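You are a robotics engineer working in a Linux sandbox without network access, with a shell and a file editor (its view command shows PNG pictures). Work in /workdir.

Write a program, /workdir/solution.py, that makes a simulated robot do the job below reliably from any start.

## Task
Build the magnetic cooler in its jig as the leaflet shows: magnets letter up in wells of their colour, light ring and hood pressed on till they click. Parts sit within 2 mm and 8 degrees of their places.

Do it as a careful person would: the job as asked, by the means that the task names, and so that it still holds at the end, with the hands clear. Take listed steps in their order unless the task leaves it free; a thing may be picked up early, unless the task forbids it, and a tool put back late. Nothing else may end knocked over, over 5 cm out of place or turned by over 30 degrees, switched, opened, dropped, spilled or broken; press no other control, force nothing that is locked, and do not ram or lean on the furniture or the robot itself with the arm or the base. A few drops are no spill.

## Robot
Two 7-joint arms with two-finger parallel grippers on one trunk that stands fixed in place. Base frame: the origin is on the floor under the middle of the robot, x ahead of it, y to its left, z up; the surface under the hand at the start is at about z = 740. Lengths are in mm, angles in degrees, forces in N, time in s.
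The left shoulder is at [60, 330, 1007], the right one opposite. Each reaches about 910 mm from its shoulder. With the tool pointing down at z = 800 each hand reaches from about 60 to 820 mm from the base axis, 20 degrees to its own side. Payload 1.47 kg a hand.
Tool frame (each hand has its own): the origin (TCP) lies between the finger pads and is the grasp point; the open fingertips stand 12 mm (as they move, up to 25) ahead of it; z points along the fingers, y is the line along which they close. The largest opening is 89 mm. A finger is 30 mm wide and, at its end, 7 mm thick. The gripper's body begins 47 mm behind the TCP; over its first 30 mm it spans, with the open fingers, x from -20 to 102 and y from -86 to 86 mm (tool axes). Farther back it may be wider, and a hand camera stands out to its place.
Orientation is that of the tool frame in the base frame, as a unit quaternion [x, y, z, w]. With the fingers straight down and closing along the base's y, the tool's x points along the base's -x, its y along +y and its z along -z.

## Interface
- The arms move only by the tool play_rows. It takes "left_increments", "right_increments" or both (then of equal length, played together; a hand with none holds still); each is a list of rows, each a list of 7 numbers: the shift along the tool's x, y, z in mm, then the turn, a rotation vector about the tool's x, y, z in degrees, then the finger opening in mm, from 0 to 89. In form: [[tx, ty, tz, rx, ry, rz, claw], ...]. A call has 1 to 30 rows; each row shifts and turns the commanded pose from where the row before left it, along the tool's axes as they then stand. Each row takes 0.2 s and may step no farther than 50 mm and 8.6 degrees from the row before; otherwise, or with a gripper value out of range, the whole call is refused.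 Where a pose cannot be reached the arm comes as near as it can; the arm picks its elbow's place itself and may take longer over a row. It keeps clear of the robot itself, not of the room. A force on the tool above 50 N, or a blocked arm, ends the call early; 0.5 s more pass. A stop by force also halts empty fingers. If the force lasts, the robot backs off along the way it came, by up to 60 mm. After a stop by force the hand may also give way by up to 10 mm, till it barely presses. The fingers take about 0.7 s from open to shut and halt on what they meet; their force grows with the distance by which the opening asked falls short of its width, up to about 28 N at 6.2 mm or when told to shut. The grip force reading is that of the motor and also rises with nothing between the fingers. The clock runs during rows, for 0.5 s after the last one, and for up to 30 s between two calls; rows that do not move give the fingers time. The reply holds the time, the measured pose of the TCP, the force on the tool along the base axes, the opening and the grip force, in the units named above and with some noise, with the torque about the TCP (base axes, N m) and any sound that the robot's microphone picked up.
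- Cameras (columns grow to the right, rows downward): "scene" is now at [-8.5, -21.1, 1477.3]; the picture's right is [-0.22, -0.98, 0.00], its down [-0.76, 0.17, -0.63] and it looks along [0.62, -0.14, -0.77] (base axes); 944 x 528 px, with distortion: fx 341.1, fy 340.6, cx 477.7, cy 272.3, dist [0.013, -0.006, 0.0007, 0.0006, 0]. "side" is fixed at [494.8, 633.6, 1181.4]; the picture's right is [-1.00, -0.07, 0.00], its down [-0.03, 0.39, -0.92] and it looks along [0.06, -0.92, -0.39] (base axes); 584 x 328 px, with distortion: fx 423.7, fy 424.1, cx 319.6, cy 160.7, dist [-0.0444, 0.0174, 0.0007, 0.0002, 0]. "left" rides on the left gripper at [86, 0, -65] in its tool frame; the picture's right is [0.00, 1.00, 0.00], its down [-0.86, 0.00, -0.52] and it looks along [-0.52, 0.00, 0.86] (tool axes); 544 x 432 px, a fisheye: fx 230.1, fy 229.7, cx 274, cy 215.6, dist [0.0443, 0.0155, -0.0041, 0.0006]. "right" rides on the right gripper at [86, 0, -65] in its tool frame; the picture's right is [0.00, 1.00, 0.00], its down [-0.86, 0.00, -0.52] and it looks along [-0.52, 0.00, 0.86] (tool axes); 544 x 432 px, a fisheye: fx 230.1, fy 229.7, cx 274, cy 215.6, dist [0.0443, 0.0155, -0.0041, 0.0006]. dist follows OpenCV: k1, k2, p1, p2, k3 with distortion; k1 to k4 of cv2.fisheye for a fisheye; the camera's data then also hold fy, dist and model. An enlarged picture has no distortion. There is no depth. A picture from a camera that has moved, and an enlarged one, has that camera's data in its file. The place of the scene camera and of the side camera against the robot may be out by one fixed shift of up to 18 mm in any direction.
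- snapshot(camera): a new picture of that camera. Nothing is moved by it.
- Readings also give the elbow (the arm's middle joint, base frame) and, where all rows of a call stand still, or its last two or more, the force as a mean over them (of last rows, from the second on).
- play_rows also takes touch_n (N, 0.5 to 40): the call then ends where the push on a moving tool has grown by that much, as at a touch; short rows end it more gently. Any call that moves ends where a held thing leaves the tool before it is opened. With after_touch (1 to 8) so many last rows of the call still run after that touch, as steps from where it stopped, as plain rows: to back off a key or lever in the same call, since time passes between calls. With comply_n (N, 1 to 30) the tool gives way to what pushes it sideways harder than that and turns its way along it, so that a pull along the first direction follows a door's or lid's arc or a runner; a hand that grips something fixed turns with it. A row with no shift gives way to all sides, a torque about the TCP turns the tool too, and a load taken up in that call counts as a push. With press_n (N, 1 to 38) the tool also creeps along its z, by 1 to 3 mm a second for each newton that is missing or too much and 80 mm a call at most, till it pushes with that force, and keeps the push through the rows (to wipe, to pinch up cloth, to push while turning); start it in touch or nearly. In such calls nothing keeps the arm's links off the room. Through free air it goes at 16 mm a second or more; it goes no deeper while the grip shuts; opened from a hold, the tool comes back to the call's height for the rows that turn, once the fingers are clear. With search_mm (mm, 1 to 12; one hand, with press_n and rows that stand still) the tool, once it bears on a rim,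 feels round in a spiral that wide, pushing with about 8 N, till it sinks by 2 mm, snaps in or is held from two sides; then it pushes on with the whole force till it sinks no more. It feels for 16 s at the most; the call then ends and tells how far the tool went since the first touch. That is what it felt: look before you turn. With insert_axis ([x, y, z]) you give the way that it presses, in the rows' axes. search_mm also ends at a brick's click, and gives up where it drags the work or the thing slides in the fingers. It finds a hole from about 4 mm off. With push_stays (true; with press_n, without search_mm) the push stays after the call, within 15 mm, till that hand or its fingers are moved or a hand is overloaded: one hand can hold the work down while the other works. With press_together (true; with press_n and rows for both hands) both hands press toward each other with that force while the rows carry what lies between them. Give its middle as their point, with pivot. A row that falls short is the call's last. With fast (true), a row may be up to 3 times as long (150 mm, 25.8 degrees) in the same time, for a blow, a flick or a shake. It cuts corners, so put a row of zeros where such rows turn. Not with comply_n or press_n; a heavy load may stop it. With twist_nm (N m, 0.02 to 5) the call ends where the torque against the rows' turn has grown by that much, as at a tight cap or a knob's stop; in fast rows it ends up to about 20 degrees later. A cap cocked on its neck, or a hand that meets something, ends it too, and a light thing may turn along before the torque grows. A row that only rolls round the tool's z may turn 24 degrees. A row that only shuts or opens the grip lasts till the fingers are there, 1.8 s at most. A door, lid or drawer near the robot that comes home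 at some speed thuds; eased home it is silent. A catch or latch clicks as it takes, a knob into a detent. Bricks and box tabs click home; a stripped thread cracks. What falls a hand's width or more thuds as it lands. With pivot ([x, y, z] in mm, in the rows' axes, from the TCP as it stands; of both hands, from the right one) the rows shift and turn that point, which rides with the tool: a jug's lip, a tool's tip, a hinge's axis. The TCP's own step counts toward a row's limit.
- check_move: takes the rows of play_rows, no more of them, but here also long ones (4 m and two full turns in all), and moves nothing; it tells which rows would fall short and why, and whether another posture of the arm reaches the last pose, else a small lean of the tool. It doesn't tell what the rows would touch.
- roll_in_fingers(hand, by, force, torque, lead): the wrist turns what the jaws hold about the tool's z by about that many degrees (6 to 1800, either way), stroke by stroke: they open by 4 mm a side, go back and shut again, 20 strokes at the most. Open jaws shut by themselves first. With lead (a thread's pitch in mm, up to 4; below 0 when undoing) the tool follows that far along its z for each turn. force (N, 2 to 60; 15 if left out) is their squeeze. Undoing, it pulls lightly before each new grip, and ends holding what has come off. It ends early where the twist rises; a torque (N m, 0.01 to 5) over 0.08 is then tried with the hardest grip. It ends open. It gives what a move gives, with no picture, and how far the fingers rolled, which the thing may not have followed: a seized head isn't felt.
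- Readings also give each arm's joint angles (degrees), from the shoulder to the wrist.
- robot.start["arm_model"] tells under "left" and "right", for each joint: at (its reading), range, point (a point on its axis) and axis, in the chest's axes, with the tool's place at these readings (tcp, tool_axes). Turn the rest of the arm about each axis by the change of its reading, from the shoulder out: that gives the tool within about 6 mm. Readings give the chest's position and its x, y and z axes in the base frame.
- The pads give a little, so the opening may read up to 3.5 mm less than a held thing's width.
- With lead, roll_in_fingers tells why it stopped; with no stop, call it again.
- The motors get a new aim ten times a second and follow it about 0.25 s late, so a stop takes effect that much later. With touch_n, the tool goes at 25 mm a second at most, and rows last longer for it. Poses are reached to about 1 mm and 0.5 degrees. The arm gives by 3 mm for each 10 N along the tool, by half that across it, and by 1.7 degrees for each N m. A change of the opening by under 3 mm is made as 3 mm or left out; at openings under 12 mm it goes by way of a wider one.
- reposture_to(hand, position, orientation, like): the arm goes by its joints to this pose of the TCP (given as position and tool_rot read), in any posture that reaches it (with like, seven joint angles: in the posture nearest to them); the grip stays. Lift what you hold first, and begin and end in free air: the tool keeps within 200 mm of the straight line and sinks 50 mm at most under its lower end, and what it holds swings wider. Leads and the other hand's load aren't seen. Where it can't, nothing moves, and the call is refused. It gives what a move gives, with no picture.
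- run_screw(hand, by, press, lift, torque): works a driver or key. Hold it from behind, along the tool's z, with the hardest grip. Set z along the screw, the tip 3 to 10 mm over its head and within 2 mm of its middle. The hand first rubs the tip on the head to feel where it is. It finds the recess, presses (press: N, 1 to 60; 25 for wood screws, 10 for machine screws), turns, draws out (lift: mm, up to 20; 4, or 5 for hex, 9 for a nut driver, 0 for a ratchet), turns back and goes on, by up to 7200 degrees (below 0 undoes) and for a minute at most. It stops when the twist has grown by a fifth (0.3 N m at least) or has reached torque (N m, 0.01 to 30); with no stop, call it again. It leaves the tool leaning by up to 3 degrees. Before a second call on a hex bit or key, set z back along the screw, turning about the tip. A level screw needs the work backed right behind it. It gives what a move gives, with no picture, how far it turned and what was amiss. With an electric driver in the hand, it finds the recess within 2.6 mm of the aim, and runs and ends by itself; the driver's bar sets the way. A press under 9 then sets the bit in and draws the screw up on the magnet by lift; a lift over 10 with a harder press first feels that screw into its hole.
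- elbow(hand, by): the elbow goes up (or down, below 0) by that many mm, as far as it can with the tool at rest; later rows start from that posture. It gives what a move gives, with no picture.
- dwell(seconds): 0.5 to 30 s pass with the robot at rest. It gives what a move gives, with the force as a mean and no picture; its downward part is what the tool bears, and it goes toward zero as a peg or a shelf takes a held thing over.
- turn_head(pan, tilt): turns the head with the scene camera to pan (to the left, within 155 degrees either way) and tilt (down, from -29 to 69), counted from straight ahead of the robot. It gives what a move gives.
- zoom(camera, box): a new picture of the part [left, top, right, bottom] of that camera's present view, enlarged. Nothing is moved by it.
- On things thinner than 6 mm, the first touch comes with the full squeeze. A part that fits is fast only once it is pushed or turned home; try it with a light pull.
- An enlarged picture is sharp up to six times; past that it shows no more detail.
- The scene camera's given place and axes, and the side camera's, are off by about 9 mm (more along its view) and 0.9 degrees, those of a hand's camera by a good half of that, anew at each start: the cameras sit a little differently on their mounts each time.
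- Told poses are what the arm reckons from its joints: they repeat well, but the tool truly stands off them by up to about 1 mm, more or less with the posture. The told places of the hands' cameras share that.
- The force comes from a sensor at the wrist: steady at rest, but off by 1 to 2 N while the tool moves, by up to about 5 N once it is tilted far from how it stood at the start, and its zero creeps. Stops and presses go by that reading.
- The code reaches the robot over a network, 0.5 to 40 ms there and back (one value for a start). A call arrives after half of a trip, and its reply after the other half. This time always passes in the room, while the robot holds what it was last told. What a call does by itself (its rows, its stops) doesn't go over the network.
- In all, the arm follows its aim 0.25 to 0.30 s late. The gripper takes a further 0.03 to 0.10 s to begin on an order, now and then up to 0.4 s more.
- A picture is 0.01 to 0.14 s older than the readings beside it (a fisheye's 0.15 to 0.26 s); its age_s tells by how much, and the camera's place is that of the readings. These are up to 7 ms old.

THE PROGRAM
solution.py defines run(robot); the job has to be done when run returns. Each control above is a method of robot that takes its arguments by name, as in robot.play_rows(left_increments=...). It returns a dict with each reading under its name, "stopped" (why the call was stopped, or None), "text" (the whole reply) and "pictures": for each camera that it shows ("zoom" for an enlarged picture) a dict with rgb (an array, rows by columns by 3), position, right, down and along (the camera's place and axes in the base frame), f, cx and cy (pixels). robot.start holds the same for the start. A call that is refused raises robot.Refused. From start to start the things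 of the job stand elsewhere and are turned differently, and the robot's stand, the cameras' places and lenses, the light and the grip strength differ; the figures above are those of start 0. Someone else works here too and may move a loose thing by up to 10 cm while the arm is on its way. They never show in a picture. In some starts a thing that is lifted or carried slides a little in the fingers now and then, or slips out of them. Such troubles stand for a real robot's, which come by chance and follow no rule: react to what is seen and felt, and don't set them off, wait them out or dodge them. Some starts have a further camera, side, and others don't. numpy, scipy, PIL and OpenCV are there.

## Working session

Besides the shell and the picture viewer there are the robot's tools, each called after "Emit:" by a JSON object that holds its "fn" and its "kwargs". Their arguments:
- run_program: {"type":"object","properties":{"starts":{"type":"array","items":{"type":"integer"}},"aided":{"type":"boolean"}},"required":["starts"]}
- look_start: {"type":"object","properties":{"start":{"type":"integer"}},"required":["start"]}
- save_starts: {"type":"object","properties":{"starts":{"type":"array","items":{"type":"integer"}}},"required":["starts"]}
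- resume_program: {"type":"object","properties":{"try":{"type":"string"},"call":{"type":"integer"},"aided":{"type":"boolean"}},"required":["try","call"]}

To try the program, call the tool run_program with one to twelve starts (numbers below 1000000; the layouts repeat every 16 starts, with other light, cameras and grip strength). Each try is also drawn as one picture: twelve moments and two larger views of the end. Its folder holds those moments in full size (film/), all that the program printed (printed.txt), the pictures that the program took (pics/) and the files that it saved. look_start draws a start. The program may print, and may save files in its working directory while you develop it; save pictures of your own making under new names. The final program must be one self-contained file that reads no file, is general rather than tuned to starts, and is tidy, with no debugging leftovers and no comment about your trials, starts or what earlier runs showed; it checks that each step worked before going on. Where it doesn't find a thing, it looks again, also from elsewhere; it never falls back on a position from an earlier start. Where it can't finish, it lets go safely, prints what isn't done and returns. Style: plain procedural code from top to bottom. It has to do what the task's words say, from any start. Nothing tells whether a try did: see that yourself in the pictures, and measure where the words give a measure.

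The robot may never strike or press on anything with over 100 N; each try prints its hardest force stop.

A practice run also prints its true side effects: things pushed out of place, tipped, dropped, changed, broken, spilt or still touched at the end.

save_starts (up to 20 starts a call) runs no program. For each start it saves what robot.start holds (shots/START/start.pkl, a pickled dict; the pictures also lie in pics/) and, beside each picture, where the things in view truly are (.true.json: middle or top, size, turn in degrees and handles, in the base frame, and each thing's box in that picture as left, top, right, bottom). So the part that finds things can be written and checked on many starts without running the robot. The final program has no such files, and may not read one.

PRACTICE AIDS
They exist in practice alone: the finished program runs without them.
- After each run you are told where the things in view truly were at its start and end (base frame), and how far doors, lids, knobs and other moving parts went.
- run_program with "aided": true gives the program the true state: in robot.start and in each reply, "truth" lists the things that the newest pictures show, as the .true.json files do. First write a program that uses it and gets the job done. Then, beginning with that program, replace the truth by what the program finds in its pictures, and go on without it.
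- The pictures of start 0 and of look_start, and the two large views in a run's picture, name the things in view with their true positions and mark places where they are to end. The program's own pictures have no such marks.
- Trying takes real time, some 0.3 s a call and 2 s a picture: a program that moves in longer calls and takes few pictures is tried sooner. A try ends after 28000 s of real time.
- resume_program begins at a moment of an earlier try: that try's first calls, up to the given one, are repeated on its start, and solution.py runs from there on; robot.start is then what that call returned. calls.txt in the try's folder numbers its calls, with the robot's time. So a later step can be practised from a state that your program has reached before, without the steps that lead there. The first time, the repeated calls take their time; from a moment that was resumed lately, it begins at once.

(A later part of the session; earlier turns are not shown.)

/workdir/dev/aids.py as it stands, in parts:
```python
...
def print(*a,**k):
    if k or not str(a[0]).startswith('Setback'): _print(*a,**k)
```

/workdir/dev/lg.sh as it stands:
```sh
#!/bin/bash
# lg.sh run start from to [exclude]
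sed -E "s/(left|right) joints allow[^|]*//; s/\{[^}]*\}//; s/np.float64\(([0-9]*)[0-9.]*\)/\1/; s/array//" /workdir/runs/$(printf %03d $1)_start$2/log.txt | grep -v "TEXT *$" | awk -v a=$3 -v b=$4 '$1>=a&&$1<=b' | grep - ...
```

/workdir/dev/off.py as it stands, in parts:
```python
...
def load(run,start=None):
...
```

```bash
cd /workdir && cat src/c_robot.py src/e_moving.py; cat dev/aids.py
```

```text
# ---------------------------------------------------------------- the hands

HANDS = ("left", "right")
DOWN = turn(180 * Y)
WIDE = 88
SQUEEZE = 7
GIVE = 0.3  # mm by which the arm gives way for each newton along the tool
cell = {}


class Trouble(Exception):
    """A step that didn't work."""


def other(hand):
    return HANDS[hand == "left"]


def tip_reach(opening):
    """How far the fingertips stand ahead of the TCP; the fingers swing on links of 55 mm."""
    return np.sqrt(55 ** 2 - (opening / 2 - 9) ** 2) - 29.9


def finger_solids(opening):
    tip, inner = tip_reach(opening), opening / 2
    return [box(xs, (inner + ys[0], inner + ys[1]), (tip - zs[1], tip - zs[0]), yaw)
            for yaw in (0, 180)
            for xs, ys, zs in (((-15, 15), (0, 7), (0, 43)), ((-8, 8), (7, 13), (8, 43)),
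                               ((-15, 15), (3, 22), (43, 75)), ((-8, 8), (22, 42), (52, 75)))]


@functools.cache
def hand_points(opening, margin=0.0):
    """Points all over the fingers, with a margin at their sides, and round the gripper's body, camera and wrist."""
    def grid(xs, ys, zs):
        return np.array(list(itertools.product(xs, ys, zs)), float)

    tip, inner = tip_reach(opening), opening / 2
    side, back = 15 + margin, inner + 7 + margin
    finger = np.concatenate([grid(np.linspace(-side, side, 11), np.linspace(inner, back, 3), tip - np.array([0, 3, 6, 10])),
                             grid(np.linspace(-side, side, 5), (inner, back), tip - np.arange(14, 44, 4)),
                             grid((-8, 0, 8), [back + 6], tip - np.arange(8, 44, 5)),
                             grid((-15, 0, 15), (inner + 3, inner + 22), (tip - 43, tip - 55)),
                             grid((-8, 8), [inner + 40], [tip - 54])])
    bulk = np.concatenate([grid((-20, 0, 20), np.linspace(-1, 1, 7) * max(inner + 44, 62), (-42, -75)),
                           grid((-39, 0, 39), (-52, 0, 52), (-75, -100, -130)),
                           grid((50, 78, 104), (-18, 18), (-55, -80, -105)),
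                           grid((-50, 0, 50), (-50, 0, 50), (-160, -200, -250, -300))])
    return np.concatenate([finger, finger * [1, -1, 1], bulk])


def measured(hand):
    pose = shift(*cell["reply"][hand + "_position"] + cell["bias"][hand])
    pose[:3, :3] = Rotation.from_quat(cell["reply"][hand + "_tool_rot"]).as_matrix()
    return pose


def opening_of(hand):
    return cell["reply"][hand + "_opening"]


def force_on(hand):
    return np.array(cell["reply"][hand + "_force"])


def attitude(hand, pose):
    """The tool's spin and lean. At a spin of 0 or 360 its camera faces the shoulder and the wrist is at its end."""
    lean = swing(-Z, pose[:3, 2])
    yaw = bearing(-(turn(-lean) @ pose)[:3, 0])
    return (yaw - bearing(pose[:3, 3] - cell["shoulder"][hand])) % 360, lean


def tool_pose(hand, point, spin, lean=(0, 0, 0)):
    yaw = spin + bearing(point - cell["shoulder"][hand])
    return put_at(turn(lean) @ turn(yaw * Z) @ DOWN, point)


def spare_reach(hand, pose):
    """How much farther the arm could stretch at this pose."""
    wrist = to_local(pose, cell["shoulder"][hand]) + 247 * Z
    return 648 - np.hypot(length(wrist[:2]) - 76, wrist[2])


def between(hand, start, goal, step, turn_step):
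    """Poses on the straight way to the goal; the spin goes the way round that the wrist allows."""
    (spin, lean), (last_spin, last_lean) = attitude(hand, start), attitude(hand, goal)
    change = difference(goal, start)
    sweep = last_spin - spin if length(change[3:]) > 5 or length(change[:3]) > 60 else wrapped(last_spin - spin)
    round_shoulder = bearing(goal[:3, 3] - cell["shoulder"][hand]) - bearing(start[:3, 3] - cell["shoulder"][hand])
    turning = 1.15 * abs(sweep + round_shoulder) + 0.5 * abs(round_shoulder) + length(last_lean - lean)
    count = int(max(length(change[:3]) / step, turning / turn_step)) + 1
    return [tool_pose(hand, start[:3, 3] + share * change[:3], spin + share * sweep, lean + share * (last_lean - lean))
            for share in np.arange(1, count + 1) / count]


def way_through(hand, start, goals, step, turn_step):
    poses = [start]
    for goal in goals:
        poses += between(hand, poses[-1], goal, step, turn_step)
    return poses


def rows_through(hand, goals, step, turn_step):
    poses = way_through(hand, cell["aim"][hand], goals, step, turn_step)
    rows = [[*difference(inverse(a) @ b, np.eye(4)).tolist(), float(cell["claw"][hand])]
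            for a, b in zip(poses, poses[1:])]
    return rows, poses


def can_follow(hand, goals):
    rows, _ = rows_through(hand, goals, 200, 45)
    try:
        return "would fall short" not in cell["robot"].check_move(**{hand + "_increments": rows})["text"]
    except cell["robot"].Refused:
        return False


def play(hand, rows, **options):
    cell["reply"] = cell["robot"].play_rows(**{hand + "_increments": rows}, **options)
    cell["clicks"] += any(sound in cell["reply"]["text"].partition("heard")[2] for sound in ("snap", "click"))
    heard(options)  #dev
    return cell["reply"]["stopped"]


def still_rows(hand, count):
    return [[0, 0, 0, 0, 0, 0, float(cell["claw"][hand])]] * count


def go(hand, *goals, step=45.0, claw=None, touch=None):
    """Moves through the goals. With a touch force it tells whether it met something on its way."""
    if claw is not None:
        cell["claw"][hand] = claw
    rows, poses = rows_through(hand, goals, step, 8.3)
    rows, poses = rows + still_rows(hand, 1), poses + poses[-1:]
    for first in range(0, len(rows), 30):
        stopped = play(hand, rows[first:first + 30], **(dict(touch_n=touch) if touch else {}))
        aim, here = poses[min(first + 30, len(rows))], measured(hand)
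        if touch and stopped and "as much as was asked" in stopped:
            way = unit(aim[:3, 3] - poses[first][:3, 3])
            nearest = min(poses, key=lambda pose: length(difference(here, pose)))
            cell["aim"][hand] = shift(*way * (way @ difference(here, nearest)[:3])) @ nearest
            return True
        error = difference(here, aim)
        if stopped or length(error[:3]) > 6 or length(error[3:]) > 3:
            cell["aim"][hand] = here
            raise Trouble(f"the {hand} arm didn't get to its goal ({stopped or 'it fell short'})")
        # The aim is never told, so in free air it is kept in step with what the arm reports.
        cell["aim"][hand] = nudged(aim, (0 if touch else 0.15 if length(error[:3]) < 1.5 else 0.8) * error)
    return False


def steady(hand, goal):
    """Works off the arm's small errors at a goal, by its readings."""
    for tolerance in (0.3, 0.4, 0.45, 0.5, 0.6, 0.6):
        error, push = difference(goal, measured(hand))[:3], force_on(hand)
        if length(error * [1, 1, 0.5]) < tolerance or go(hand, shift(*0.7 * error) @ cell["aim"][hand], touch=3):
            break
        note('   steady', error, force_on(hand))  #dev
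        if length(force_on(hand) - push) > 1.5:
            break


def creep(hand, change):
    """A small, slow move in touch with something; the arm's springiness takes up what can't give way."""
    rows, poses = rows_through(hand, [nudged(cell["aim"][hand], np.r_[change, 0, 0, 0])], max(0.7, length(change) / 15), 1.5)
    stopped = play(hand, rows + still_rows(hand, 1))
    cell["aim"][hand] = measured(hand) if stopped else poses[-1]
    if stopped and (cell["held"] or "left the tool" not in stopped):
        raise Trouble(f"the {hand} arm was stopped ({stopped})")


def bear_down(hand, force, level, unloaded):
    """Pushes down step by step, giving way sideways, till it reaches the force or the level, or something clicks."""
    start, clicks = measured(hand), cell["clicks"]
    for _ in range(30):
        push = force_on(hand) - unloaded
        down = min((force - push[2]) * GIVE, measured(hand)[2, 3] - level, 2)
        if cell["clicks"] > clicks or (abs(down) < 0.4 and length(push[:2]) < 2 + force / 5):
            break
        # Under a hard push the arm bends sideways, and would skid off.
        aside = push[:2] * GIVE / 2 + 0.8 * (force > 10) * difference(start, measured(hand))[:2]
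        creep(hand, [*aside, -down])
        note('   bear', measured(hand)[:3, 3], force_on(hand) - unloaded, opening_of(hand))  #dev


def set_fingers(hand, claw):
    cell["claw"][hand] = claw
    play(hand, still_rows(hand, 2))


def reposture(hand, pose):
    """Takes the empty hand to a pose high in the air, with the elbow up."""
    side = 1 if hand == "left" else -1
    like = [-side * bearing(pose[:3, 3] - cell["shoulder"][hand]), 0, 0, 115, 0, 70,
            side * (attitude(hand, pose)[0] - 180)]
    cell["reply"] = cell["robot"].reposture_to(hand=hand, position=pose[:3, 3].tolist(), like=[float(a) for a in like],
                                               orientation=Rotation.from_matrix(pose[:3, :3]).as_quat().tolist())
    cell["aim"][hand] = measured(hand)


def rest_pose(hand):
    side = 1 if hand == "left" else -1
    return tool_pose(hand, cell["shoulder"][hand] + [400, side * 130, 10], 180 - side * 90)


# ---------------------------------------------------------------- moving about

def parts_named(name):
    return [part for part in cell["parts"] if part["name"] == name]


def middle_of_jig():
    return (cell["pallet"] @ SHELL_PLACE)[:3, 3]


def off_centre(points):
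    """How far points lie from the axis of the assembly."""
    return length((points - cell["shell"][:3, 3])[..., :2])


def assembly():
    return [dict(model=SHELL, pose=cell["shell"])] + [part for part in cell["parts"] if part["fitted"]]


def surroundings(but=None):
    solids = moved(BENCH, cell["pallet"]) + moved(SHELL["solids"], cell["shell"])
    for part in cell["parts"]:
        if part is not but:
            solids += moved(part["model"]["solids"], part["pose"])
    return solids


def obstacles(hand, but=None):
    resting_hand = moved([tube(0, 120, -30, 400)], shift(*rest_pose(other(hand))[:3, 3]))
    return surroundings(but) + moved([NEXT_WORK_PLACE, cell["leaflet"]], cell["pallet"]) + resting_hand


def room(pose, points, solids):
    """The least gap between the posed points and the solids; more than 10 mm is not told apart."""
    points = to_world(pose, points)
    middles = np.array([solid["pose"][:3, 3] for solid in solids])
    sizes = length(np.array([solid["half"] for solid in solids]))
    near = cdist(middles, points).min(1) < sizes + 10
    return gap(list(itertools.compress(solids, near)), points).min()


def lowest(pose, points):
    return to_world(pose, points)[:, 2].min()


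def highest(part):
    return to_world(part["pose"], part["model"]["points"])[:, 2].max()


def top_of_assembly():
    return max(highest(piece) for piece in assembly())


def within_reach(hand, pose, spare=10):
    return 20 < attitude(hand, pose)[0] < 340 and spare_reach(hand, pose) > spare


def bring_out(hand):
    """One hand works at a time, while the other one rests. With no hand named, both rest."""
    last = cell["working"]
    if last and last != hand:
        travel(last, rest_pose(last))
    cell["working"] = hand


def travel(hand, goal, claw=None):
    """Goes to a pose in the air: straight if that is clear, or else up, across and down, as low as may be."""
    bring_out(hand)
    claw = cell["claw"][hand] if claw is None else claw
    start, load = cell["aim"][hand], cell["held"]
    points = hand_points(round(max(claw, opening_of(hand))))
    if load:
        points = np.concatenate([points, to_world(load["grip"], load["model"]["points"])])
    else:
        points = np.concatenate([points, hand_points(round(min(claw, opening_of(hand))))])
    solids = obstacles(hand, load)
    middle = to_world(cell["pallet"], -60 * X)
    for inward, height in itertools.product((0, 70, 150), (-99, 36, 50, 65, 150)):
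        ends = [shift(z=max(middle[2] + height - lowest(pose, points), 0)) @ pose for pose in (start, goal)]
        across = [shift(*inward * heading(bearing(middle - pose[:3, 3]))) @ pose for pose in ends if inward] + ends[1:]
        poses = way_through(hand, ends[0], across, 12, 12)
        low = length(difference(goal, start)[:2]) > 20 and min(lowest(pose, points) for pose in poses) < middle[2] + 30
        if not low and all(spare_reach(hand, pose) > 0 and room(pose, points, solids) > 3 for pose in poses):
            break
    else:
        raise Trouble(f"the {hand} hand has no clear way")
    if ends[0][2, 3] > start[2, 3] + 1:
        go(hand, ends[0], step=15)
    go(hand, *across, step=30 if load else 45, claw=claw)
    if ends[1][2, 3] > goal[2, 3] + 0.1 and go(hand, goal, step=5, touch=6):
        raise Trouble(f"the {hand} hand met something on its way down")


def view_pose(hand, point, spin, back, height, leans=(0, 10, 20, 30)):
    """A clear pose, with about that spin, that has the point so far toward the camera and so far ahead of the TCP."""
    solids = obstacles(hand)
    sideways = heading(bearing(point - cell["shoulder"][hand]) - 90)
    options = itertools.product(range(-300, 301, 20), leans, (0, 20, 40))
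    for more_spin, lean, more_height in sorted(options, key=lambda option: abs(option[0]) + 3 * option[1] + 2 * option[2]):
        pose = tool_pose(hand, point, spin + more_spin, lean * sideways) @ shift(-back, 0, -height - more_height)
        if 0 < spin + more_spin < 360 and within_reach(hand, pose) and room(pose, hand_points(WIDE), solids) > 9:
            return pose
    raise Trouble(f"the {hand} hand has no room to look")


def look_at(hand, point, radius, spin, back, height):
    travel(hand, view_pose(hand, point, spin, back, height), WIDE)
    return photograph(hand, point, radius)


np.set_printoptions(precision=2,suppress=True,linewidth=250)
_log=open('log.txt','w',buffering=1);_n=[0];_truth={}
def note(*a):
    print(f"{cell['reply'].get('time',0):6.1f}",*[round(float(x),2) if isinstance(x,(float,np.floating)) else x for x in a],file=_log)
def truth(pose,hand=None):
    if 'truth' not in cell['robot'].start: return ''
    T=[t for t in cell['robot'].snapshot(camera=hand or cell['working'])['truth'] if 'centre' in t and t['name'] not in('cooler shell','cooler pallet')]
    if not T: return 'no truth'
    t=min(T,key=lambda t:length(t['centre']-pose[:3,3]))
    return f"TRUE {t['name']} {t['centre']} T{t['tilt']} Y{t['yaw']} {t['foot_top_z']}"
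def peek(pictures,model,pose,others,tag,size=360):
    for pic in pictures:
        P,n=traced(pic,model,pose,others)
        im=(255*(pic['rgb']/255)**.7).astype(np.uint8)
        if len(P)>2:
            uv=project(pic,to_world(pose,P))
            s=size/(np.ptp(uv,axis=0).max()*1.1+40);lo=(uv.min(0)+uv.max(0))/2-size/s/2
            im=cv2.warpAffine(im,np.array([[s,0,-lo[0]*s],[0,s,-lo[1]*s]]),(size,size),flags=cv2.INTER_CUBIC)
            for u in (uv-lo)*s: cv2.circle(im,tuple(np.round(u*8).astype(int)),7,(255,0,255),-1,cv2.LINE_AA,3)
        else: im=cv2.resize(im,(size,size))
        cv2.putText(im,f"{cell['reply']['time']:.0f} {tag}",(3,14),0,.5,(255,255,0),1,cv2.LINE_AA)
        _n[0]+=1;cv2.imwrite(f"k{int(cell['reply']['time']):04d}_{_n[0]:03d}_{tag.split()[-1]}.jpg",im[:,:,::-1])
def heard(options):
    r=cell['reply'];x=[l for l in r['text'].split('\n') if not l.startswith(('time','left_','right_','chest','head','truth')) and l.strip()]
    x=[l for l in x if not any(k in l for k in('as much as was asked','joints allow','stops so far'))];options={k:v for k,v in options.items() if k!='insert_axis'}
    if x: note('   TEXT',options,' | '.join(x)[:400])
def checkpoint(tag,**more):
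    import pickle,resource
    m=resource.getrusage(resource.RUSAGE_SELF).ru_maxrss//1024
    if m>_truth.get('m',0)+20: note('RSS',m);_truth['m']=m
    c={k:v for k,v in cell.items() if k not in('robot','reply','lens')}
    c['lens']={h:dict(l,rgb=np.zeros(np.shape(l['rgb'])[:2]+(0,))) for h,l in cell['lens'].items()}
    cell['reply']=cell['robot'].dwell(seconds=.5)
    pickle.dump((c,more,cell['reply']['time']),open(f"c{int(cell['reply']['time']):04d}_{tag.replace(' ','_')}.pkl",'wb'))
def found(n,s,p,halves,taken):
    o=''
    if len(parts_named(n))==PARTS[n].get('count',1):
        o='/%.2f'%max((sc[n]*w*(off_centre(pl)>45+PARTS[n]['width']/2)*np.all([length((pl-q)[...,:2])>(wd+PARTS[n]['width'])/2 for q,wd in taken],0)).max() for sc,w,pl,_ in halves)
    note('found',n,f'{s:.2f}{o}',p.round())
_print=print
def print(*a,**k):
    if k or not str(a[0]).startswith('Setback'): _print(*a,**k)
```

```bash
cd /workdir && bash dev/lg.sh 29 57 1000 1300 "steady" | cut -c1-220 | tail -70
```

```text
1004.8 held 0.74 [-0.51 -0. -0.3 0.01 -0.37 -0. ] 42.9
1004.8 assembly 0.37 [0.47 -1.09 1.12 0.07]
1012.9 bear [675.1 19.9 834.7] [-0.1 0. 0. ] 42.9
1014.0 bear [674.9 20.1 833.8] [0. -0.1 -0.1] 42.9
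1015.2 bear [675. 20.4 832.9] [0.3 -0.1 0.1] 42.9
1016.4 bear [674.9 20.2 832. ] [-0.1 -0.4 0.1] 42.9
1017.6 bear [675. 20. 830.7] [0.1 0.1 0. ] 42.9
1018.7 bear [674.8 20. 829. ] [-0.2 -0.3 -0.2] 42.9
1019.9 bear [674.8 20. 828.1] [0.2 -0.1 0.2] 42.9
1021.1 bear [674.9 20.1 826.9] [0.1 -0.3 -0.1] 42.9
1022.2 bear [674.9 20.1 825.8] [0.3 0. -0.3] 42.9
1023.4 bear [674.8 20.1 824.9] [0.2 -0.2 -0.3] 42.9
1023.4 feel_in [-1.31 -1.31] True -1.31 [0.2 -0.2 -0.3] 42.9
1023.4 insert ring fan 0 [0.13 -0.05 -1.31 -0.18 -0.48 -1.71] T[675.0, 19.0, 804.0] T1 Y131.0 [799.0, 808.0]
1030.5 inspect left ring fan [0.15 0.91 0.91] [675.6 20.19 792.78] 0.0 T[676.0, 20.0, 793.0] T0 Y133.0 [789.0, 797.0]
1030.5 colour 1.08
1030.5 assembly 0.26 [0.81 -0.37 -2.59 -1.61]
1030.5 AT SEAT ring fan [0.3 0.3 -2.71 0.02 -0.06 -1.58] 0
1041.6 inspect right grille hood [0.17 0.86 0.85] [710.34 -168.54 766.29] 0.0 T[710.0, -169.0, 766.0] T0 Y66.0 [752.0, 780.0]
1043.9 pick right grille hood 0.79 [-0.15 0.46 -0.1 0.1 0.12 0.02] [-0. -0. 15.93] (271, ([-0. , 0.02, 0. ]))
1053.5 closed 59.7 21.7 [-1.1 0.1 1.1]
1054.5 TROUBLE the right hand has no clear way
1078.5 inspect left grille hood [0.17 0.8 0.8 ] [574.97 -69.11 766.07] 0.0 T[575.0, -70.0, 766.0] T0 Y33.0 [752.0, 780.0]
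1081.1 pick left grille hood 0.76 [-0.12 0.04 0.07 0.02 0.07 -0.01] [0. 0. 15.93] (37, ([0.02, 0. , -0. ]))
1089.2 closed 58.8 16.3 [0.4 0.7 0. ]
1097.1 held 0.7 [-0.65 0. -0.56 -0.01 -0.21 -0.06] 58.8
1097.1 assembly 0.28 [0.71 -2.71 1.01 -2.22]
1110.1 bear [673.7 20. 828.9] [-0.1 0.3 0.1] 58.8
1111.3 bear [673.6 19.8 827.5] [-0.1 0.4 -0.1] 58.8
1112.5 bear [673.6 19.9 826.3] [0. 0.3 0. ] 58.8
1113.6 bear [673.7 20.1 825.3] [-0.2 0.3 0.2] 58.8
1114.8 bear [673.5 20. 823.8] [-0.3 0.4 0. ] 58.8
1116.0 bear [673.5 19.8 822.8] [-0.3 0.2 0.3] 58.8
1117.1 bear [673.5 19.6 820.8] [-0.3 0.1 0.2] 58.8
1118.3 bear [673.8 20. 822.2] [0.1 0.4 0.1] 58.8
1119.2 bear [673.8 20. 822. ] [0.1 0.4 0. ] 58.8
1119.2 feel_in [-1.2 -1.2] True -1.2 [0.1 0.4 0. ] 58.8
1119.2 insert grille hood 0 [0.02 0.17 -1.2 -0.35 -1.35 -3.45] T[676.0, 20.0, 793.0] T0 Y133.0 [789.0, 797.0]
1128.1 inspect left grille hood [0.17 0.12 0.77 0.76] [676.15 20.79 787.45] 0.0 T[676.0, 20.0, 788.0] T0 Y86.0 [773.0, 802.0]
1128.1 assembly 0.25 [-2.37 -0.52 1.16 -5.45]
1128.1 AT SEAT grille hood [0.82 0.92 -1.15 0.02 -0.06 -3.2 ] 0
1141.5 bear [676.3 21.2 830.2] [0.1 0.1 -0.2] 18.3
1142.9 bear [676.2 21.3 828.1] [0.1 0.2 0. ] 18.3
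1144.0 bear [676.3 21.4 827.3] [0. 0. 0.1] 18.3
1145.2 pressed [0.32 0.47 -4.1 ] [0.3 1. -0.2]
1154.0 inspect left grille hood [0.11 0.74 0.73] [676.27 20.66 787.64] 0.0 T[676.0, 20.0, 788.0] T0 Y86.0 [773.0, 802.0]
1154.0 assembly 0.23 [-2.25 -0.54 0.13 -2.15]
1154.0 AT SEAT grille hood [0.95 0.8 -0.96 0.02 -0.06 -3.23] 0
1165.1 bear [676.3 20.5 830.6] [-0.4 0. -0.3] 18.0
1166.5 bear [676.1 20.6 828.6] [-0.1 0.2 -0.2] 18.0
1167.7 bear [676.2 20.7 827.7] [-0.2 0.1 -0.2] 18.0
1168.6 pressed [0.2 -0.4 -4.2] [0.2 0.7 0.7]
1177.2 inspect left grille hood [0.14 0.77 0.77] [675.91 20.95 788.01] 0.0 T[676.0, 20.0, 788.0] T0 Y86.0 [773.0, 802.0]
1177.2 assembly 0.18 [1.33 -1.83 -0.95 3.99]
1177.2 AT SEAT grille hood [0.58 1.09 -0.58 0.02 -0.06 -3.2 ] 0
1188.2 bear [675.8 21.5 831.3] [0. 0.1 0. ] 17.7
1189.5 bear [675.9 21.1 829.3] [0.2 -0.1 0.1] 17.7
1190.9 bear [676.2 21.1 827.7] [0. 0.3 0. ] 17.7
1192.1 pressed [0.46 0.01 -3.7 ] [0.2 0.5 0. ]
1208.7 inspect right grille hood [0.25 0.78 0.78] [676.11 20.6 787.46] 0.0 T[676.0, 20.0, 788.0] T0 Y86.0 [773.0, 802.0]
1208.7 assembly 0.2 [-0.68 -0.23 -1.04 2.43]
1208.7 AT SEAT grille hood [0.78 0.74 -1.14 0.02 -0.06 -3.27] 0
```

```bash
cd /workdir && ls runs/029_start55 | grep -v "^k\|^c[0-9]"; for s in 33 43 47 52 53 54 55 57 58 61; do echo "== $s"; bash dev/lg.sh 29 $s 0 2000 | grep "touch\|insert ring fan\|insert grille\|AT SEAT ring fan\|AT SEAT grille\|insert heat.*\|AT SEAT heat" | cut -c1-150 | tail -22 | grep -v "insert heat"; done; grep -n "seat=" solution.py | cut -c1-200
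```

```text
calls.txt
film
film.png
log.txt
pics
printed.txt
solution.py
== 33
 50.3 touch right 762.79
 53.3 touch right 762.89
 85.5 touch left 764.02
 89.0 touch left 764.12
1107.9 AT SEAT heat sink [1.06 0.14 -0.15 0.11 -0.02 -1.04] 0
1143.7 insert ring fan 0 [-0.27 -0.03 -1.34 0.55 0.48 -7.37] T[525.0, -131.0, 795.0] T1 Y-104.0 [791.0, 799.0]
1150.0 AT SEAT ring fan [0.36 -0.46 -0.37 0.1 -0.03 -6.57] 0
1193.6 insert grille hood 0 [-0.15 0.22 -1.27 0.4 0.17 -7.83] T[525.0, -131.0, 788.0] T1 Y-99.0 [773.0, 802.0]
1201.6 AT SEAT grille hood [1.03 -0.45 0.96 0.1 -0.03 -7.74] 0
1236.0 AT SEAT grille hood [1.9 0.27 -0.25 0.1 -0.03 -7.61] 1
== 43
 47.2 touch right 763.77
 50.4 touch right 763.57
 82.0 touch left 763.49
 85.5 touch left 763.59
 866.8 AT SEAT heat sink [0.71 -0.34 -0.38 0.08 0.06 -0.18] 0
 903.6 insert ring fan 0 [-0.02 0.7 -0.66 -0.09 -0.16 -0.28] T[625.0, 21.0, 792.0] T0 Y9.0 [788.0, 797.0]
 909.9 AT SEAT ring fan [0.63 0.19 0.1 0.08 0.06 -0.36] 0
 947.5 insert grille hood 0 [0.95 0.48 2.69 -0.01 0.11 -1.46] T[626.0, 20.0, 786.0] T0 Y91.0 [775.0, 796.0]
 955.5 AT SEAT grille hood [1.06 1.08 2.72 0.08 0.06 -2.78] 0
 988.2 AT SEAT grille hood [0.84 1.26 1.09 0.08 0.06 -2.88] 1
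1035.4 AT SEAT grille hood [0.85 1.82 1.65 0.08 0.06 -2.88] 1
1108.2 AT SEAT grille hood [1.35 1.27 1.1 0.08 0.06 -3.37] 1
== 47
 47.8 touch right 764.04
 51.3 touch right 764.04
 84.0 touch left 764.0
 87.5 touch left 763.8
 953.9 AT SEAT heat sink [0.81 -0.08 -0.49 0.01 0.05 -0.88] 0
1021.7 insert ring fan 0 [0.06 -0.28 0.73 -0.17 0.2 0.02] T[576.0, -130.0, 792.0] T0 Y176.0 [788.0, 797.0]
1028.7 AT SEAT ring fan [0.14 0.14 0.6 0.01 0.05 0.49] 0
1083.5 insert grille hood 0 [-1.18 -0.26 3.66 0.14 -0.04 -0.54] T[576.0, -131.0, 786.0] T0 Y-89.0 [775.0, 796.0]
1115.3 insert grille hood 0 [-0.92 0.13 1.85 0.37 -0.29 -1.25] T[577.0, -130.0, 786.0] T0 Y-91.0 [775.0, 796.0]
1123.3 AT SEAT grille hood [-0.39 -0.48 2.69 0.01 0.05 0.16] 0
1166.7 AT SEAT grille hood [-0.88 -0.35 0.33 0.01 0.05 0.32] 1
== 52
 48.6 touch right 764.27
 52.1 touch right 763.97
 84.5 touch left 763.2
 87.9 touch left 763.2
1096.2 AT SEAT heat sink [0.51 0.23 1.68 0. 0.03 -0.18] 0
1121.4 AT SEAT heat sink [0.51 0.31 0.04 0. 0.03 -0.13] 0
1159.1 insert ring fan 0 [-0.31 0.53 1.12 0.03 -0.45 -1.08] T[677.0, -30.0, 792.0] T0 Y92.0 [788.0, 797.0]
1166.0 AT SEAT ring fan [0.84 0.77 0.21 0. 0.03 -1. ] 0
1210.8 insert grille hood 0 [-0.91 0.66 2.51 0.01 -0.04 -0.18] T[676.0, -31.0, 786.0] T0 Y-89.0 [775.0, 796.0]
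1218.5 AT SEAT grille hood [-0.18 0.85 1.58 0. 0.03 -0.12] 0
1255.0 AT SEAT grille hood [-0.25 1.11 0.04 0. 0.03 -0.33] 1
== 53
 45.7 touch right 763.2
 49.2 touch right 763.2
 80.9 touch left 762.5
 84.1 touch left 762.5
 967.1 AT SEAT heat sink [0.16 0.05 -1.06 -0.05 -0.11 -0.11] 0
1016.7 insert ring fan 0 [-0.02 0.47 -1.38 0.21 -0.27 -0.27] T[676.0, 22.0, 794.0] T0 Y-118.0 [789.0, 798.0]
1028.0 AT SEAT ring fan [1.26 0.93 -1.67 -0.05 -0.12 -1.05] 0
1109.9 insert grille hood 0 [-0.18 0.31 -1.43 0.3 0.02 -2.59] T[675.0, 21.0, 786.0] T0 Y90.0 [776.0, 796.0]
1117.7 AT SEAT grille hood [-0.15 -1.03 -0.63 -0.06 -0.11 -2.51] 0
1168.2 AT SEAT grille hood [0.55 -1.11 0.24 -0.06 -0.11 -2.44] 0
1214.1 AT SEAT grille hood [0.72 -1.7 -0.98 -0.05 -0.11 -2.39] 1
== 54
 46.0 touch right 764.35
 49.0 touch right 764.55
 80.8 touch left 763.9
 84.2 touch left 763.7
 928.8 AT SEAT heat sink [-0.52 -0.04 0.03 0.04 0.04 -0.94] 0
 988.4 insert ring fan 0 [-0.03 0.04 4.76 -0.3 0.22 5.58] T[527.0, -31.0, 792.0] T0 Y128.0 [788.0, 797.0]
1029.0 insert ring fan 0 [0.15 0.28 4.92 -0.41 0.04 5.59] T[527.0, -31.0, 792.0] T0 Y128.0 [788.0, 797.0]
1035.7 AT SEAT ring fan [0.74 -0.29 0.73 0.04 0.04 6.32] 0
1085.7 insert grille hood 0 [-0.22 0.83 5.53 -0.1 0.24 -1. ] T[527.0, -31.0, 786.0] T0 Y-91.0 [775.0, 796.0]
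1116.0 insert grille hood 0 [0.02 0.86 5.82 -0.53 0.22 -0.9 ] T[527.0, -30.0, 786.0] T0 Y-91.0 [775.0, 796.0]
1124.5 AT SEAT grille hood [0.03 1.02 1.97 0.04 0.04 0.25] 0
1158.1 AT SEAT grille hood [-1.3 0.72 1.3 0.04 0.04 1.4 ] 1
1202.7 AT SEAT grille hood [-1.83 1.41 1.6 0.04 0.04 2.08] 1
1257.0 AT SEAT grille hood [-1.34 1.22 1.34 0.04 0.04 2.04] 1
== 55
 45.4 touch right 763.8
 48.5 touch right 764.1
 80.7 touch left 763.5
 84.2 touch left 763.3
 974.5 AT SEAT heat sink [1.18 5.08 -0.45 -10.62 0.04 6.28] 0
1011.4 AT SEAT heat sink [0.44 0.39 -0.54 0.02 0.05 -1.19] 0
1049.5 insert ring fan 0 [0.25 0.23 -1.13 0.7 -0.7 -1.59] T[525.0, 20.0, 799.0] T1 Y-7.0 [795.0, 804.0]
1056.0 AT SEAT ring fan [0.18 -0.03 -1.15 0.02 0.05 -0.28] 0
1101.9 insert grille hood 0 [0.24 0.07 -1.37 0.77 -1. 0.89] T[525.0, 19.0, 791.0] T1 Y90.0 [775.0, 806.0]
1109.7 AT SEAT grille hood [2.35 0.64 -1.46 0.02 0.05 3.54] 0
1133.6 AT SEAT grille hood [2.2 0.41 -0.63 0.02 0.05 3.59] 0
1155.0 AT SEAT grille hood [1.97 -0.07 -0.79 0.02 0.05 3.63] 0
1182.7 AT SEAT grille hood [1.8 -0.03 -0.8 0.02 0.05 3.67] 0
== 57
 49.9 touch right 763.75
 53.4 touch right 763.55
 85.7 touch left 764.05
 89.2 touch left 763.75
 981.4 AT SEAT heat sink [0.02 -0.11 -2.26 0.02 -0.06 -0.26] 0
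1023.4 insert ring fan 0 [0.13 -0.05 -1.31 -0.18 -0.48 -1.71] T[675.0, 19.0, 804.0] T1 Y131.0 [799.0, 808.0]
1030.5 AT SEAT ring fan [0.3 0.3 -2.71 0.02 -0.06 -1.58] 0
1119.2 insert grille hood 0 [0.02 0.17 -1.2 -0.35 -1.35 -3.45] T[676.0, 20.0, 793.0] T0 Y133.0 [789.0, 797.0]
1128.1 AT SEAT grille hood [0.82 0.92 -1.15 0.02 -0.06 -3.2 ] 0
1154.0 AT SEAT grille hood [0.95 0.8 -0.96 0.02 -0.06 -3.23] 0
1177.2 AT SEAT grille hood [0.58 1.09 -0.58 0.02 -0.06 -3.2 ] 0
1208.7 AT SEAT grille hood [0.78 0.74 -1.14 0.02 -0.06 -3.27] 0
== 58
 50.6 touch right 763.69
 53.5 touch right 763.79
 86.9 touch left 763.35
 89.9 touch left 763.45
 865.8 AT SEAT heat sink [-0.43 -0.59 -0.54 -0. -0. 0.23] 0
 904.6 insert ring fan 0 [-0.19 0.42 -0.56 0.01 -0.1 -0.21] T[524.0, -179.0, 792.0] T0 Y-153.0 [788.0, 796.0]
 911.5 AT SEAT ring fan [-0.84 -0.08 -0.3 -0. -0. 0.63] 0
 957.5 insert grille hood 0 [0.9 0.21 0.34 0.05 0.18 -1.16] T[525.0, -179.0, 787.0] T0 Y-91.0 [773.0, 802.0]
 966.0 AT SEAT grille hood [-0.49 0.72 1.26 -0. -0. -3.09] 0
1000.0 AT SEAT grille hood [0.88 0.43 -0.37 -0. -0. -3.1 ] 1
== 61
 47.7 touch right 763.5
 51.3 touch right 763.4
 83.9 touch left 763.35
 87.4 touch left 763.55
 829.8 AT SEAT heat sink [0.34 -0.43 -0.21 0.03 -0.03 -0.01] 0
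 870.7 insert ring fan 0 [0.47 -0.09 -0.48 -0.13 -0.13 0.05] T[626.0, -130.0, 792.0] T0 Y-4.0 [788.0, 797.0]
 877.5 AT SEAT ring fan [0.64 -0.81 -0.35 0.03 -0.02 0.99] 0
 924.4 insert grille hood 0 [0.33 0.29 1.18 0.15 -0.23 0. ] T[626.0, -130.0, 786.0] T0 Y-89.0 [775.0, 796.0]
 932.6 AT SEAT grille hood [0.26 -0.34 1.1 0.03 -0.03 3.47] 0
 969.7 AT SEAT grille hood [0.11 -0.38 -0.11 0.03 -0.03 3.76] 1
253:              seat=0, rim=4, caught=2, feels=[0.8])
261:        seat=0, rim=4, caught=3.05, drops=2.4, feels=[1.0, 1.6]),
264:        step=1.0, shows=0.85, looks=90, width=15, band=2, holds=[(0, 0.6)], seat=10, rim=1.5, caught=1.15, drops=0.9, feels=[0.8]),
268:        step=1.6, shows=0.63, looks=0, width=60, band=4, holds=[(0, 2.2)], seat=-0.5, rim=4.5, caught=2.9, feels=[1.5], pressed=(56, 8)),
273:        step=1.6, shows=0.68, looks=15, keyed=90, width=44, band=7.5, holds=[(0, 3.0)], seat=11.5, rim=2.5, caught=0.8, feels=[0.9, 1.5]),
277:        step=1.6, shows=0.9, hue=283, looks=0, width=44, band=4, holds=[(0, 1.5)], seat=25, rim=7.5, caught=3, feels=[1.2, 2.2]),
282:        step=1.6, shows=0.76, looks=60, width=60, band=14, holds=[(0, 9.0)], seat=8.7, rim=4, caught=2.7, feels=[1.5], pressed=(18, 28)),
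1242:                    return dict(grip=grip, width=width, slack=slack, seat=seat)
1399:    checkpoint('insert ' + part['name'], seat=seat)  #dev
```

```bash
cd /workdir && cat src/a_geometry.py
```

```text
"""Builds the magnetic cooler in its jig, in the order of the leaflet.

Lengths are in mm, angles in degrees and forces in N. A pose is a 4 x 4 matrix in the base frame.
Every part is modelled from tubes and boxes. The same model is fitted to the edges in the hand
cameras' pictures and is used to keep the fingers clear.
"""
import contextlib
import functools
import itertools
import time

import cv2
import numpy as np
from scipy.optimize import least_squares
from scipy.spatial.distance import cdist
from scipy.spatial.transform import Rotation


# ---------------------------------------------------------------- poses

X, Y, Z = np.eye(3)


def shift(x=0.0, y=0.0, z=0.0):
    pose = np.eye(4)
    pose[:3, 3] = x, y, z
    return pose


def turn(vector):
    pose = np.eye(4)
    pose[:3, :3] = cv2.Rodrigues(np.radians(np.array(vector, float)))[0]
    return pose


def put_at(pose, point):
    pose = pose.copy()
    pose[:3, 3] = point
    return pose


def inverse(pose):
    back = np.eye(4)
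    back[:3, :3] = pose[:3, :3].T
    back[:3, 3] = -pose[:3, 3] @ pose[:3, :3]
    return back


def to_world(pose, points):
    return points @ pose[:3, :3].T + pose[:3, 3]


def to_local(pose, points):
    return (points - pose[:3, 3]) @ pose[:3, :3]


def nudged(pose, change):
    """The pose shifted by change[:3] and turned about its own origin by change[3:], in base axes."""
    return put_at(turn(change[3:6]) @ pose, pose[:3, 3] + change[:3])


def difference(pose, origin):
    """The change that nudges origin onto pose."""
    vector = Rotation.from_matrix(pose[:3, :3] @ origin[:3, :3].T).as_rotvec(degrees=True)
    return np.r_[pose[:3, 3] - origin[:3, 3], vector]


def length(vectors):
    return np.linalg.norm(vectors, axis=-1)


def unit(vectors):
    return vectors / np.maximum(length(vectors), 1e-9)[..., None]


def angle_between(a, b):
    return np.degrees(np.arccos(np.clip(unit(a) @ unit(b), -1, 1)))


def bearing(vector):
    return np.degrees(np.arctan2(vector[1], vector[0]))


def heading(angle):
    return np.array([np.cos(np.radians(angle)), np.sin(np.radians(angle)), 0])


def wrapped(angle, period=360):
    return (angle + period / 2) % period - period / 2


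def swing(a, b):
    """The shortest turn, as a rotation vector, that takes direction a to direction b."""
    axis = np.cross(a, b)
    return unit(axis if length(axis) > 1e-9 else np.cross(a, [0.6, 0.8, 0])) * angle_between(a, b)


def tilt_of(pose):
    return angle_between(pose[:3, 2], Z)


# ---------------------------------------------------------------- solids

def tube(inner, outer, low, high, middle=(0, 0), seen=True):
    return dict(round=True, inner=inner, half=np.array([outer, outer, (high - low) / 2]), seen=seen,
                pose=shift(middle[0], middle[1], (low + high) / 2))


def box(xs, ys, zs, yaw=0, seen=True):
    low, high = np.array([xs, ys, zs], float).T
    return dict(round=False, half=(high - low) / 2, seen=seen, pose=turn(yaw * Z) @ shift(*(low + high) / 2))


def square(half, low, high):
    return box((-half, half), (-half, half), (low, high))


def fence(inner, outer, half_length, low, high):
    return [box((inner, outer), (-half_length, half_length), (low, high), yaw) for yaw in (0, 90, 180, 270)]


def moved(solids, pose):
    return [dict(solid, pose=pose @ solid["pose"]) for solid in solids]


def gap(solids, points):
    """Distance of each point from the nearest solid, below zero inside."""
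    least = np.full(points.shape[:-1], np.inf)
    for solid in solids:
        local = to_local(solid["pose"], points)
        beyond = np.abs(local) - solid["half"]
        if solid["round"]:
            radius = length(local[..., :2])
            beyond[..., 0] = radius - solid["half"][0]
            beyond[..., 1] = solid["inner"] - radius if solid["inner"] else -1e6
        least = np.minimum(least, length(np.maximum(beyond, 0)) + np.minimum(beyond.max(-1), 0))
    return least


def hidden(solids, points, eye):
    """Whether a solid stands between each point and the eye."""
    rays = unit(eye - points) + 1e-9
    reach = length(eye - points)
    blocked = np.zeros(len(points), bool)
    for solid in solids:
        start, way = to_local(solid["pose"], points), rays @ solid["pose"][:3, :3]
        half = solid["half"] - 0.03
        middle, spread = -start / way, half / np.abs(way)
        if solid["round"]:
            flat = way[:, 0] ** 2 + way[:, 1] ** 2
            nearest = -(start[:, 0] * way[:, 0] + start[:, 1] * way[:, 1]) / flat
            miss = start[:, 0] ** 2 + start[:, 1] ** 2 - flat * nearest ** 2
            middle[:, :2] = nearest[:, None]
            spread[:, :2] = np.sqrt(np.maximum(half[0] ** 2 - miss, 0) / flat)[:, None]
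        enter = np.maximum((middle - spread).max(1), 0)
        leave = np.minimum((middle + spread).min(1), reach)
        hit = enter < leave
        if solid["round"] and solid["inner"]:
            widest = miss + flat * np.maximum((enter - nearest) ** 2, (leave - nearest) ** 2)
            hit &= widest > (solid["inner"] + 0.03) ** 2
        blocked |= hit
    return blocked


def box_edges(solid, solids, spacing):
    """Points along those edges of a box that are edges of the whole body too, with their directions."""
    half, rows = solid["half"], []
    for (a, b, c), u, v in itertools.product(((X, Y, Z), (Y, Z, X), (Z, X, Y)), (-1, 1), (-1, 1)):
        count = int(2 * half @ c / spacing + 0.3)
        rows += [(half * (u * a + v * b + ((2 * i + 1) / count - 1) * c), a, b, c) for i in range(count)]
    points, a, b, c = (np.array(rows) @ solid["pose"][:3, :3].T).transpose(1, 0, 2)
    points = points + solid["pose"][:3, 3]
    filled = sum(gap(solids, points + 0.05 * (u * a + v * b)) < 0 for u in (-1, 1) for v in (-1, 1))
    return np.hstack([points, c])[filled % 2 == 1]


def circle_edge(radius, level, middle, spacing):
    angles = np.linspace(0, 360, max(12, int(2 * np.pi * radius / spacing)), endpoint=False)
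    return np.array([[*(middle + radius * heading(angle) + level * Z), *heading(angle + 90)] for angle in angles])


def square_edge(half, level, spacing):
    steps = np.linspace(-half, half, int(2 * half / spacing) + 2)[1:-1]
    return np.array([[*(half * heading(angle) + step * heading(angle + 90) + level * Z), *heading(angle + 90)]
                     for angle in range(0, 360, 90) for step in steps])


def body(solids, height, spacing, circles=(), squares=(), **facts):
    """A model made of solids, with further edges as circles (radius, level[, middle]) and squares (half width, level).

    Its origin lies at half its height.
    """
    edges = [box_edges(solid, solids, spacing) for solid in solids if solid["seen"] and not solid["round"]]
    edges += [circle_edge(radius, level, sum(middle), spacing) for radius, level, *middle in circles]
    edges = np.concatenate(edges + [square_edge(half, level, spacing) for half, level in squares])
    return dict(solids=moved(solids, shift(z=-height / 2)), points=edges[:, :3] - height / 2 * Z, tangents=edges[:, 3:],
                height=height, spacing=spacing, **facts)


def outline(model, pose, eye, others=()):
    """The edges and contours of a model that show from the eye, in the model's own frame."""
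    near = to_local(pose, eye)
    points, tangents = [model["points"]], [model["tangents"]]
    for solid in model["solids"]:
        radius, _, half = solid["half"]
        away = near - solid["pose"][:3, 3]
        if solid["round"] and solid["seen"] and half > 2 and length(away[:2]) > radius + 0.2 * abs(away[2]):
            levels = np.arange(1 - half, half - 0.5, model["spacing"])[:, None] * Z
            for side in (-1, 1):
                angle = bearing(away) + side * np.degrees(np.arccos(radius / length(away[:2])))
                points.append(solid["pose"][:3, 3] + radius * heading(angle) + levels)
                tangents.append(np.tile(Z, (len(levels), 1)))
    points, tangents = np.concatenate(points), np.concatenate(tangents)
    shown = ~hidden(model["solids"], points, near) & (np.abs((unit(near - points) * tangents).sum(1)) < 0.97)
    shown[shown] = ~hidden(others, to_world(pose, points[shown]), eye)
    return points[shown], tangents[shown]
```

```bash
cd /workdir && python3 - <<'E'
import pickle,glob,numpy as np
for s in (54,55,57,61,52):
    out=[]
    for f in sorted(glob.glob(f'runs/029_start{s}/c[0-9]*.pkl')):
        c,m,t=pickle.load(open(f,'rb'))
        out.append((int(t),float('%.1e'%np.abs(np.linalg.svd(c['shell'][:3,:3])[1]-1).max())))
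    print(s,out[::4],out[-1])
E
```

```text
54 [(96, 7.8e-16), (166, 4.3e-15), (264, 1.4e-13), (342, 3.8e-12), (450, 1e-10), (566, 9.2e-10), (672, 7.4e-08), (748, 2e-06), (925, 0.013), (1038, 0.039), (1200, 0.11)] (1253, 0.11)
55 [(96, 1.1e-16), (166, 1.7e-15), (267, 5.1e-14), (346, 1.4e-12), (490, 1.1e-10), (573, 3e-09), (708, 2.5e-07), (802, 6.6e-06), (891, 0.00018), (1014, 0.043), (1076, 0.043), (1179, 0.12)] (1179, 0.12)
57 [(102, 4.4e-16), (193, 3.6e-15), (275, 3.6e-14), (407, 2.9e-12), (488, 7.8e-11), (599, 7e-10), (668, 1.9e-08), (759, 5.1e-07), (847, 1.4e-05), (1026, 0.095), (1090, 0.095), (1196, 0.095)] (1196, 0.095)
61 [(100, 2.2e-16), (171, 1.1e-15), (254, 3.2e-14), (380, 2.6e-12), (461, 7e-11), (556, 6.3e-10), (622, 1.7e-08), (710, 1.5e-07), (826, 1.2e-05), (880, 0.00033)] (966, 0.003)
52 [(101, 6.7e-16), (197, 5.8e-15), (299, 1.6e-13), (399, 4.2e-12), (496, 3.8e-11), (604, 1e-09), (776, 8.3e-08), (873, 2.2e-06), (946, 6.1e-05), (1035, 0.0016), (1137, 0.045), (1215, 0.045)] (1252, 0.045)
```

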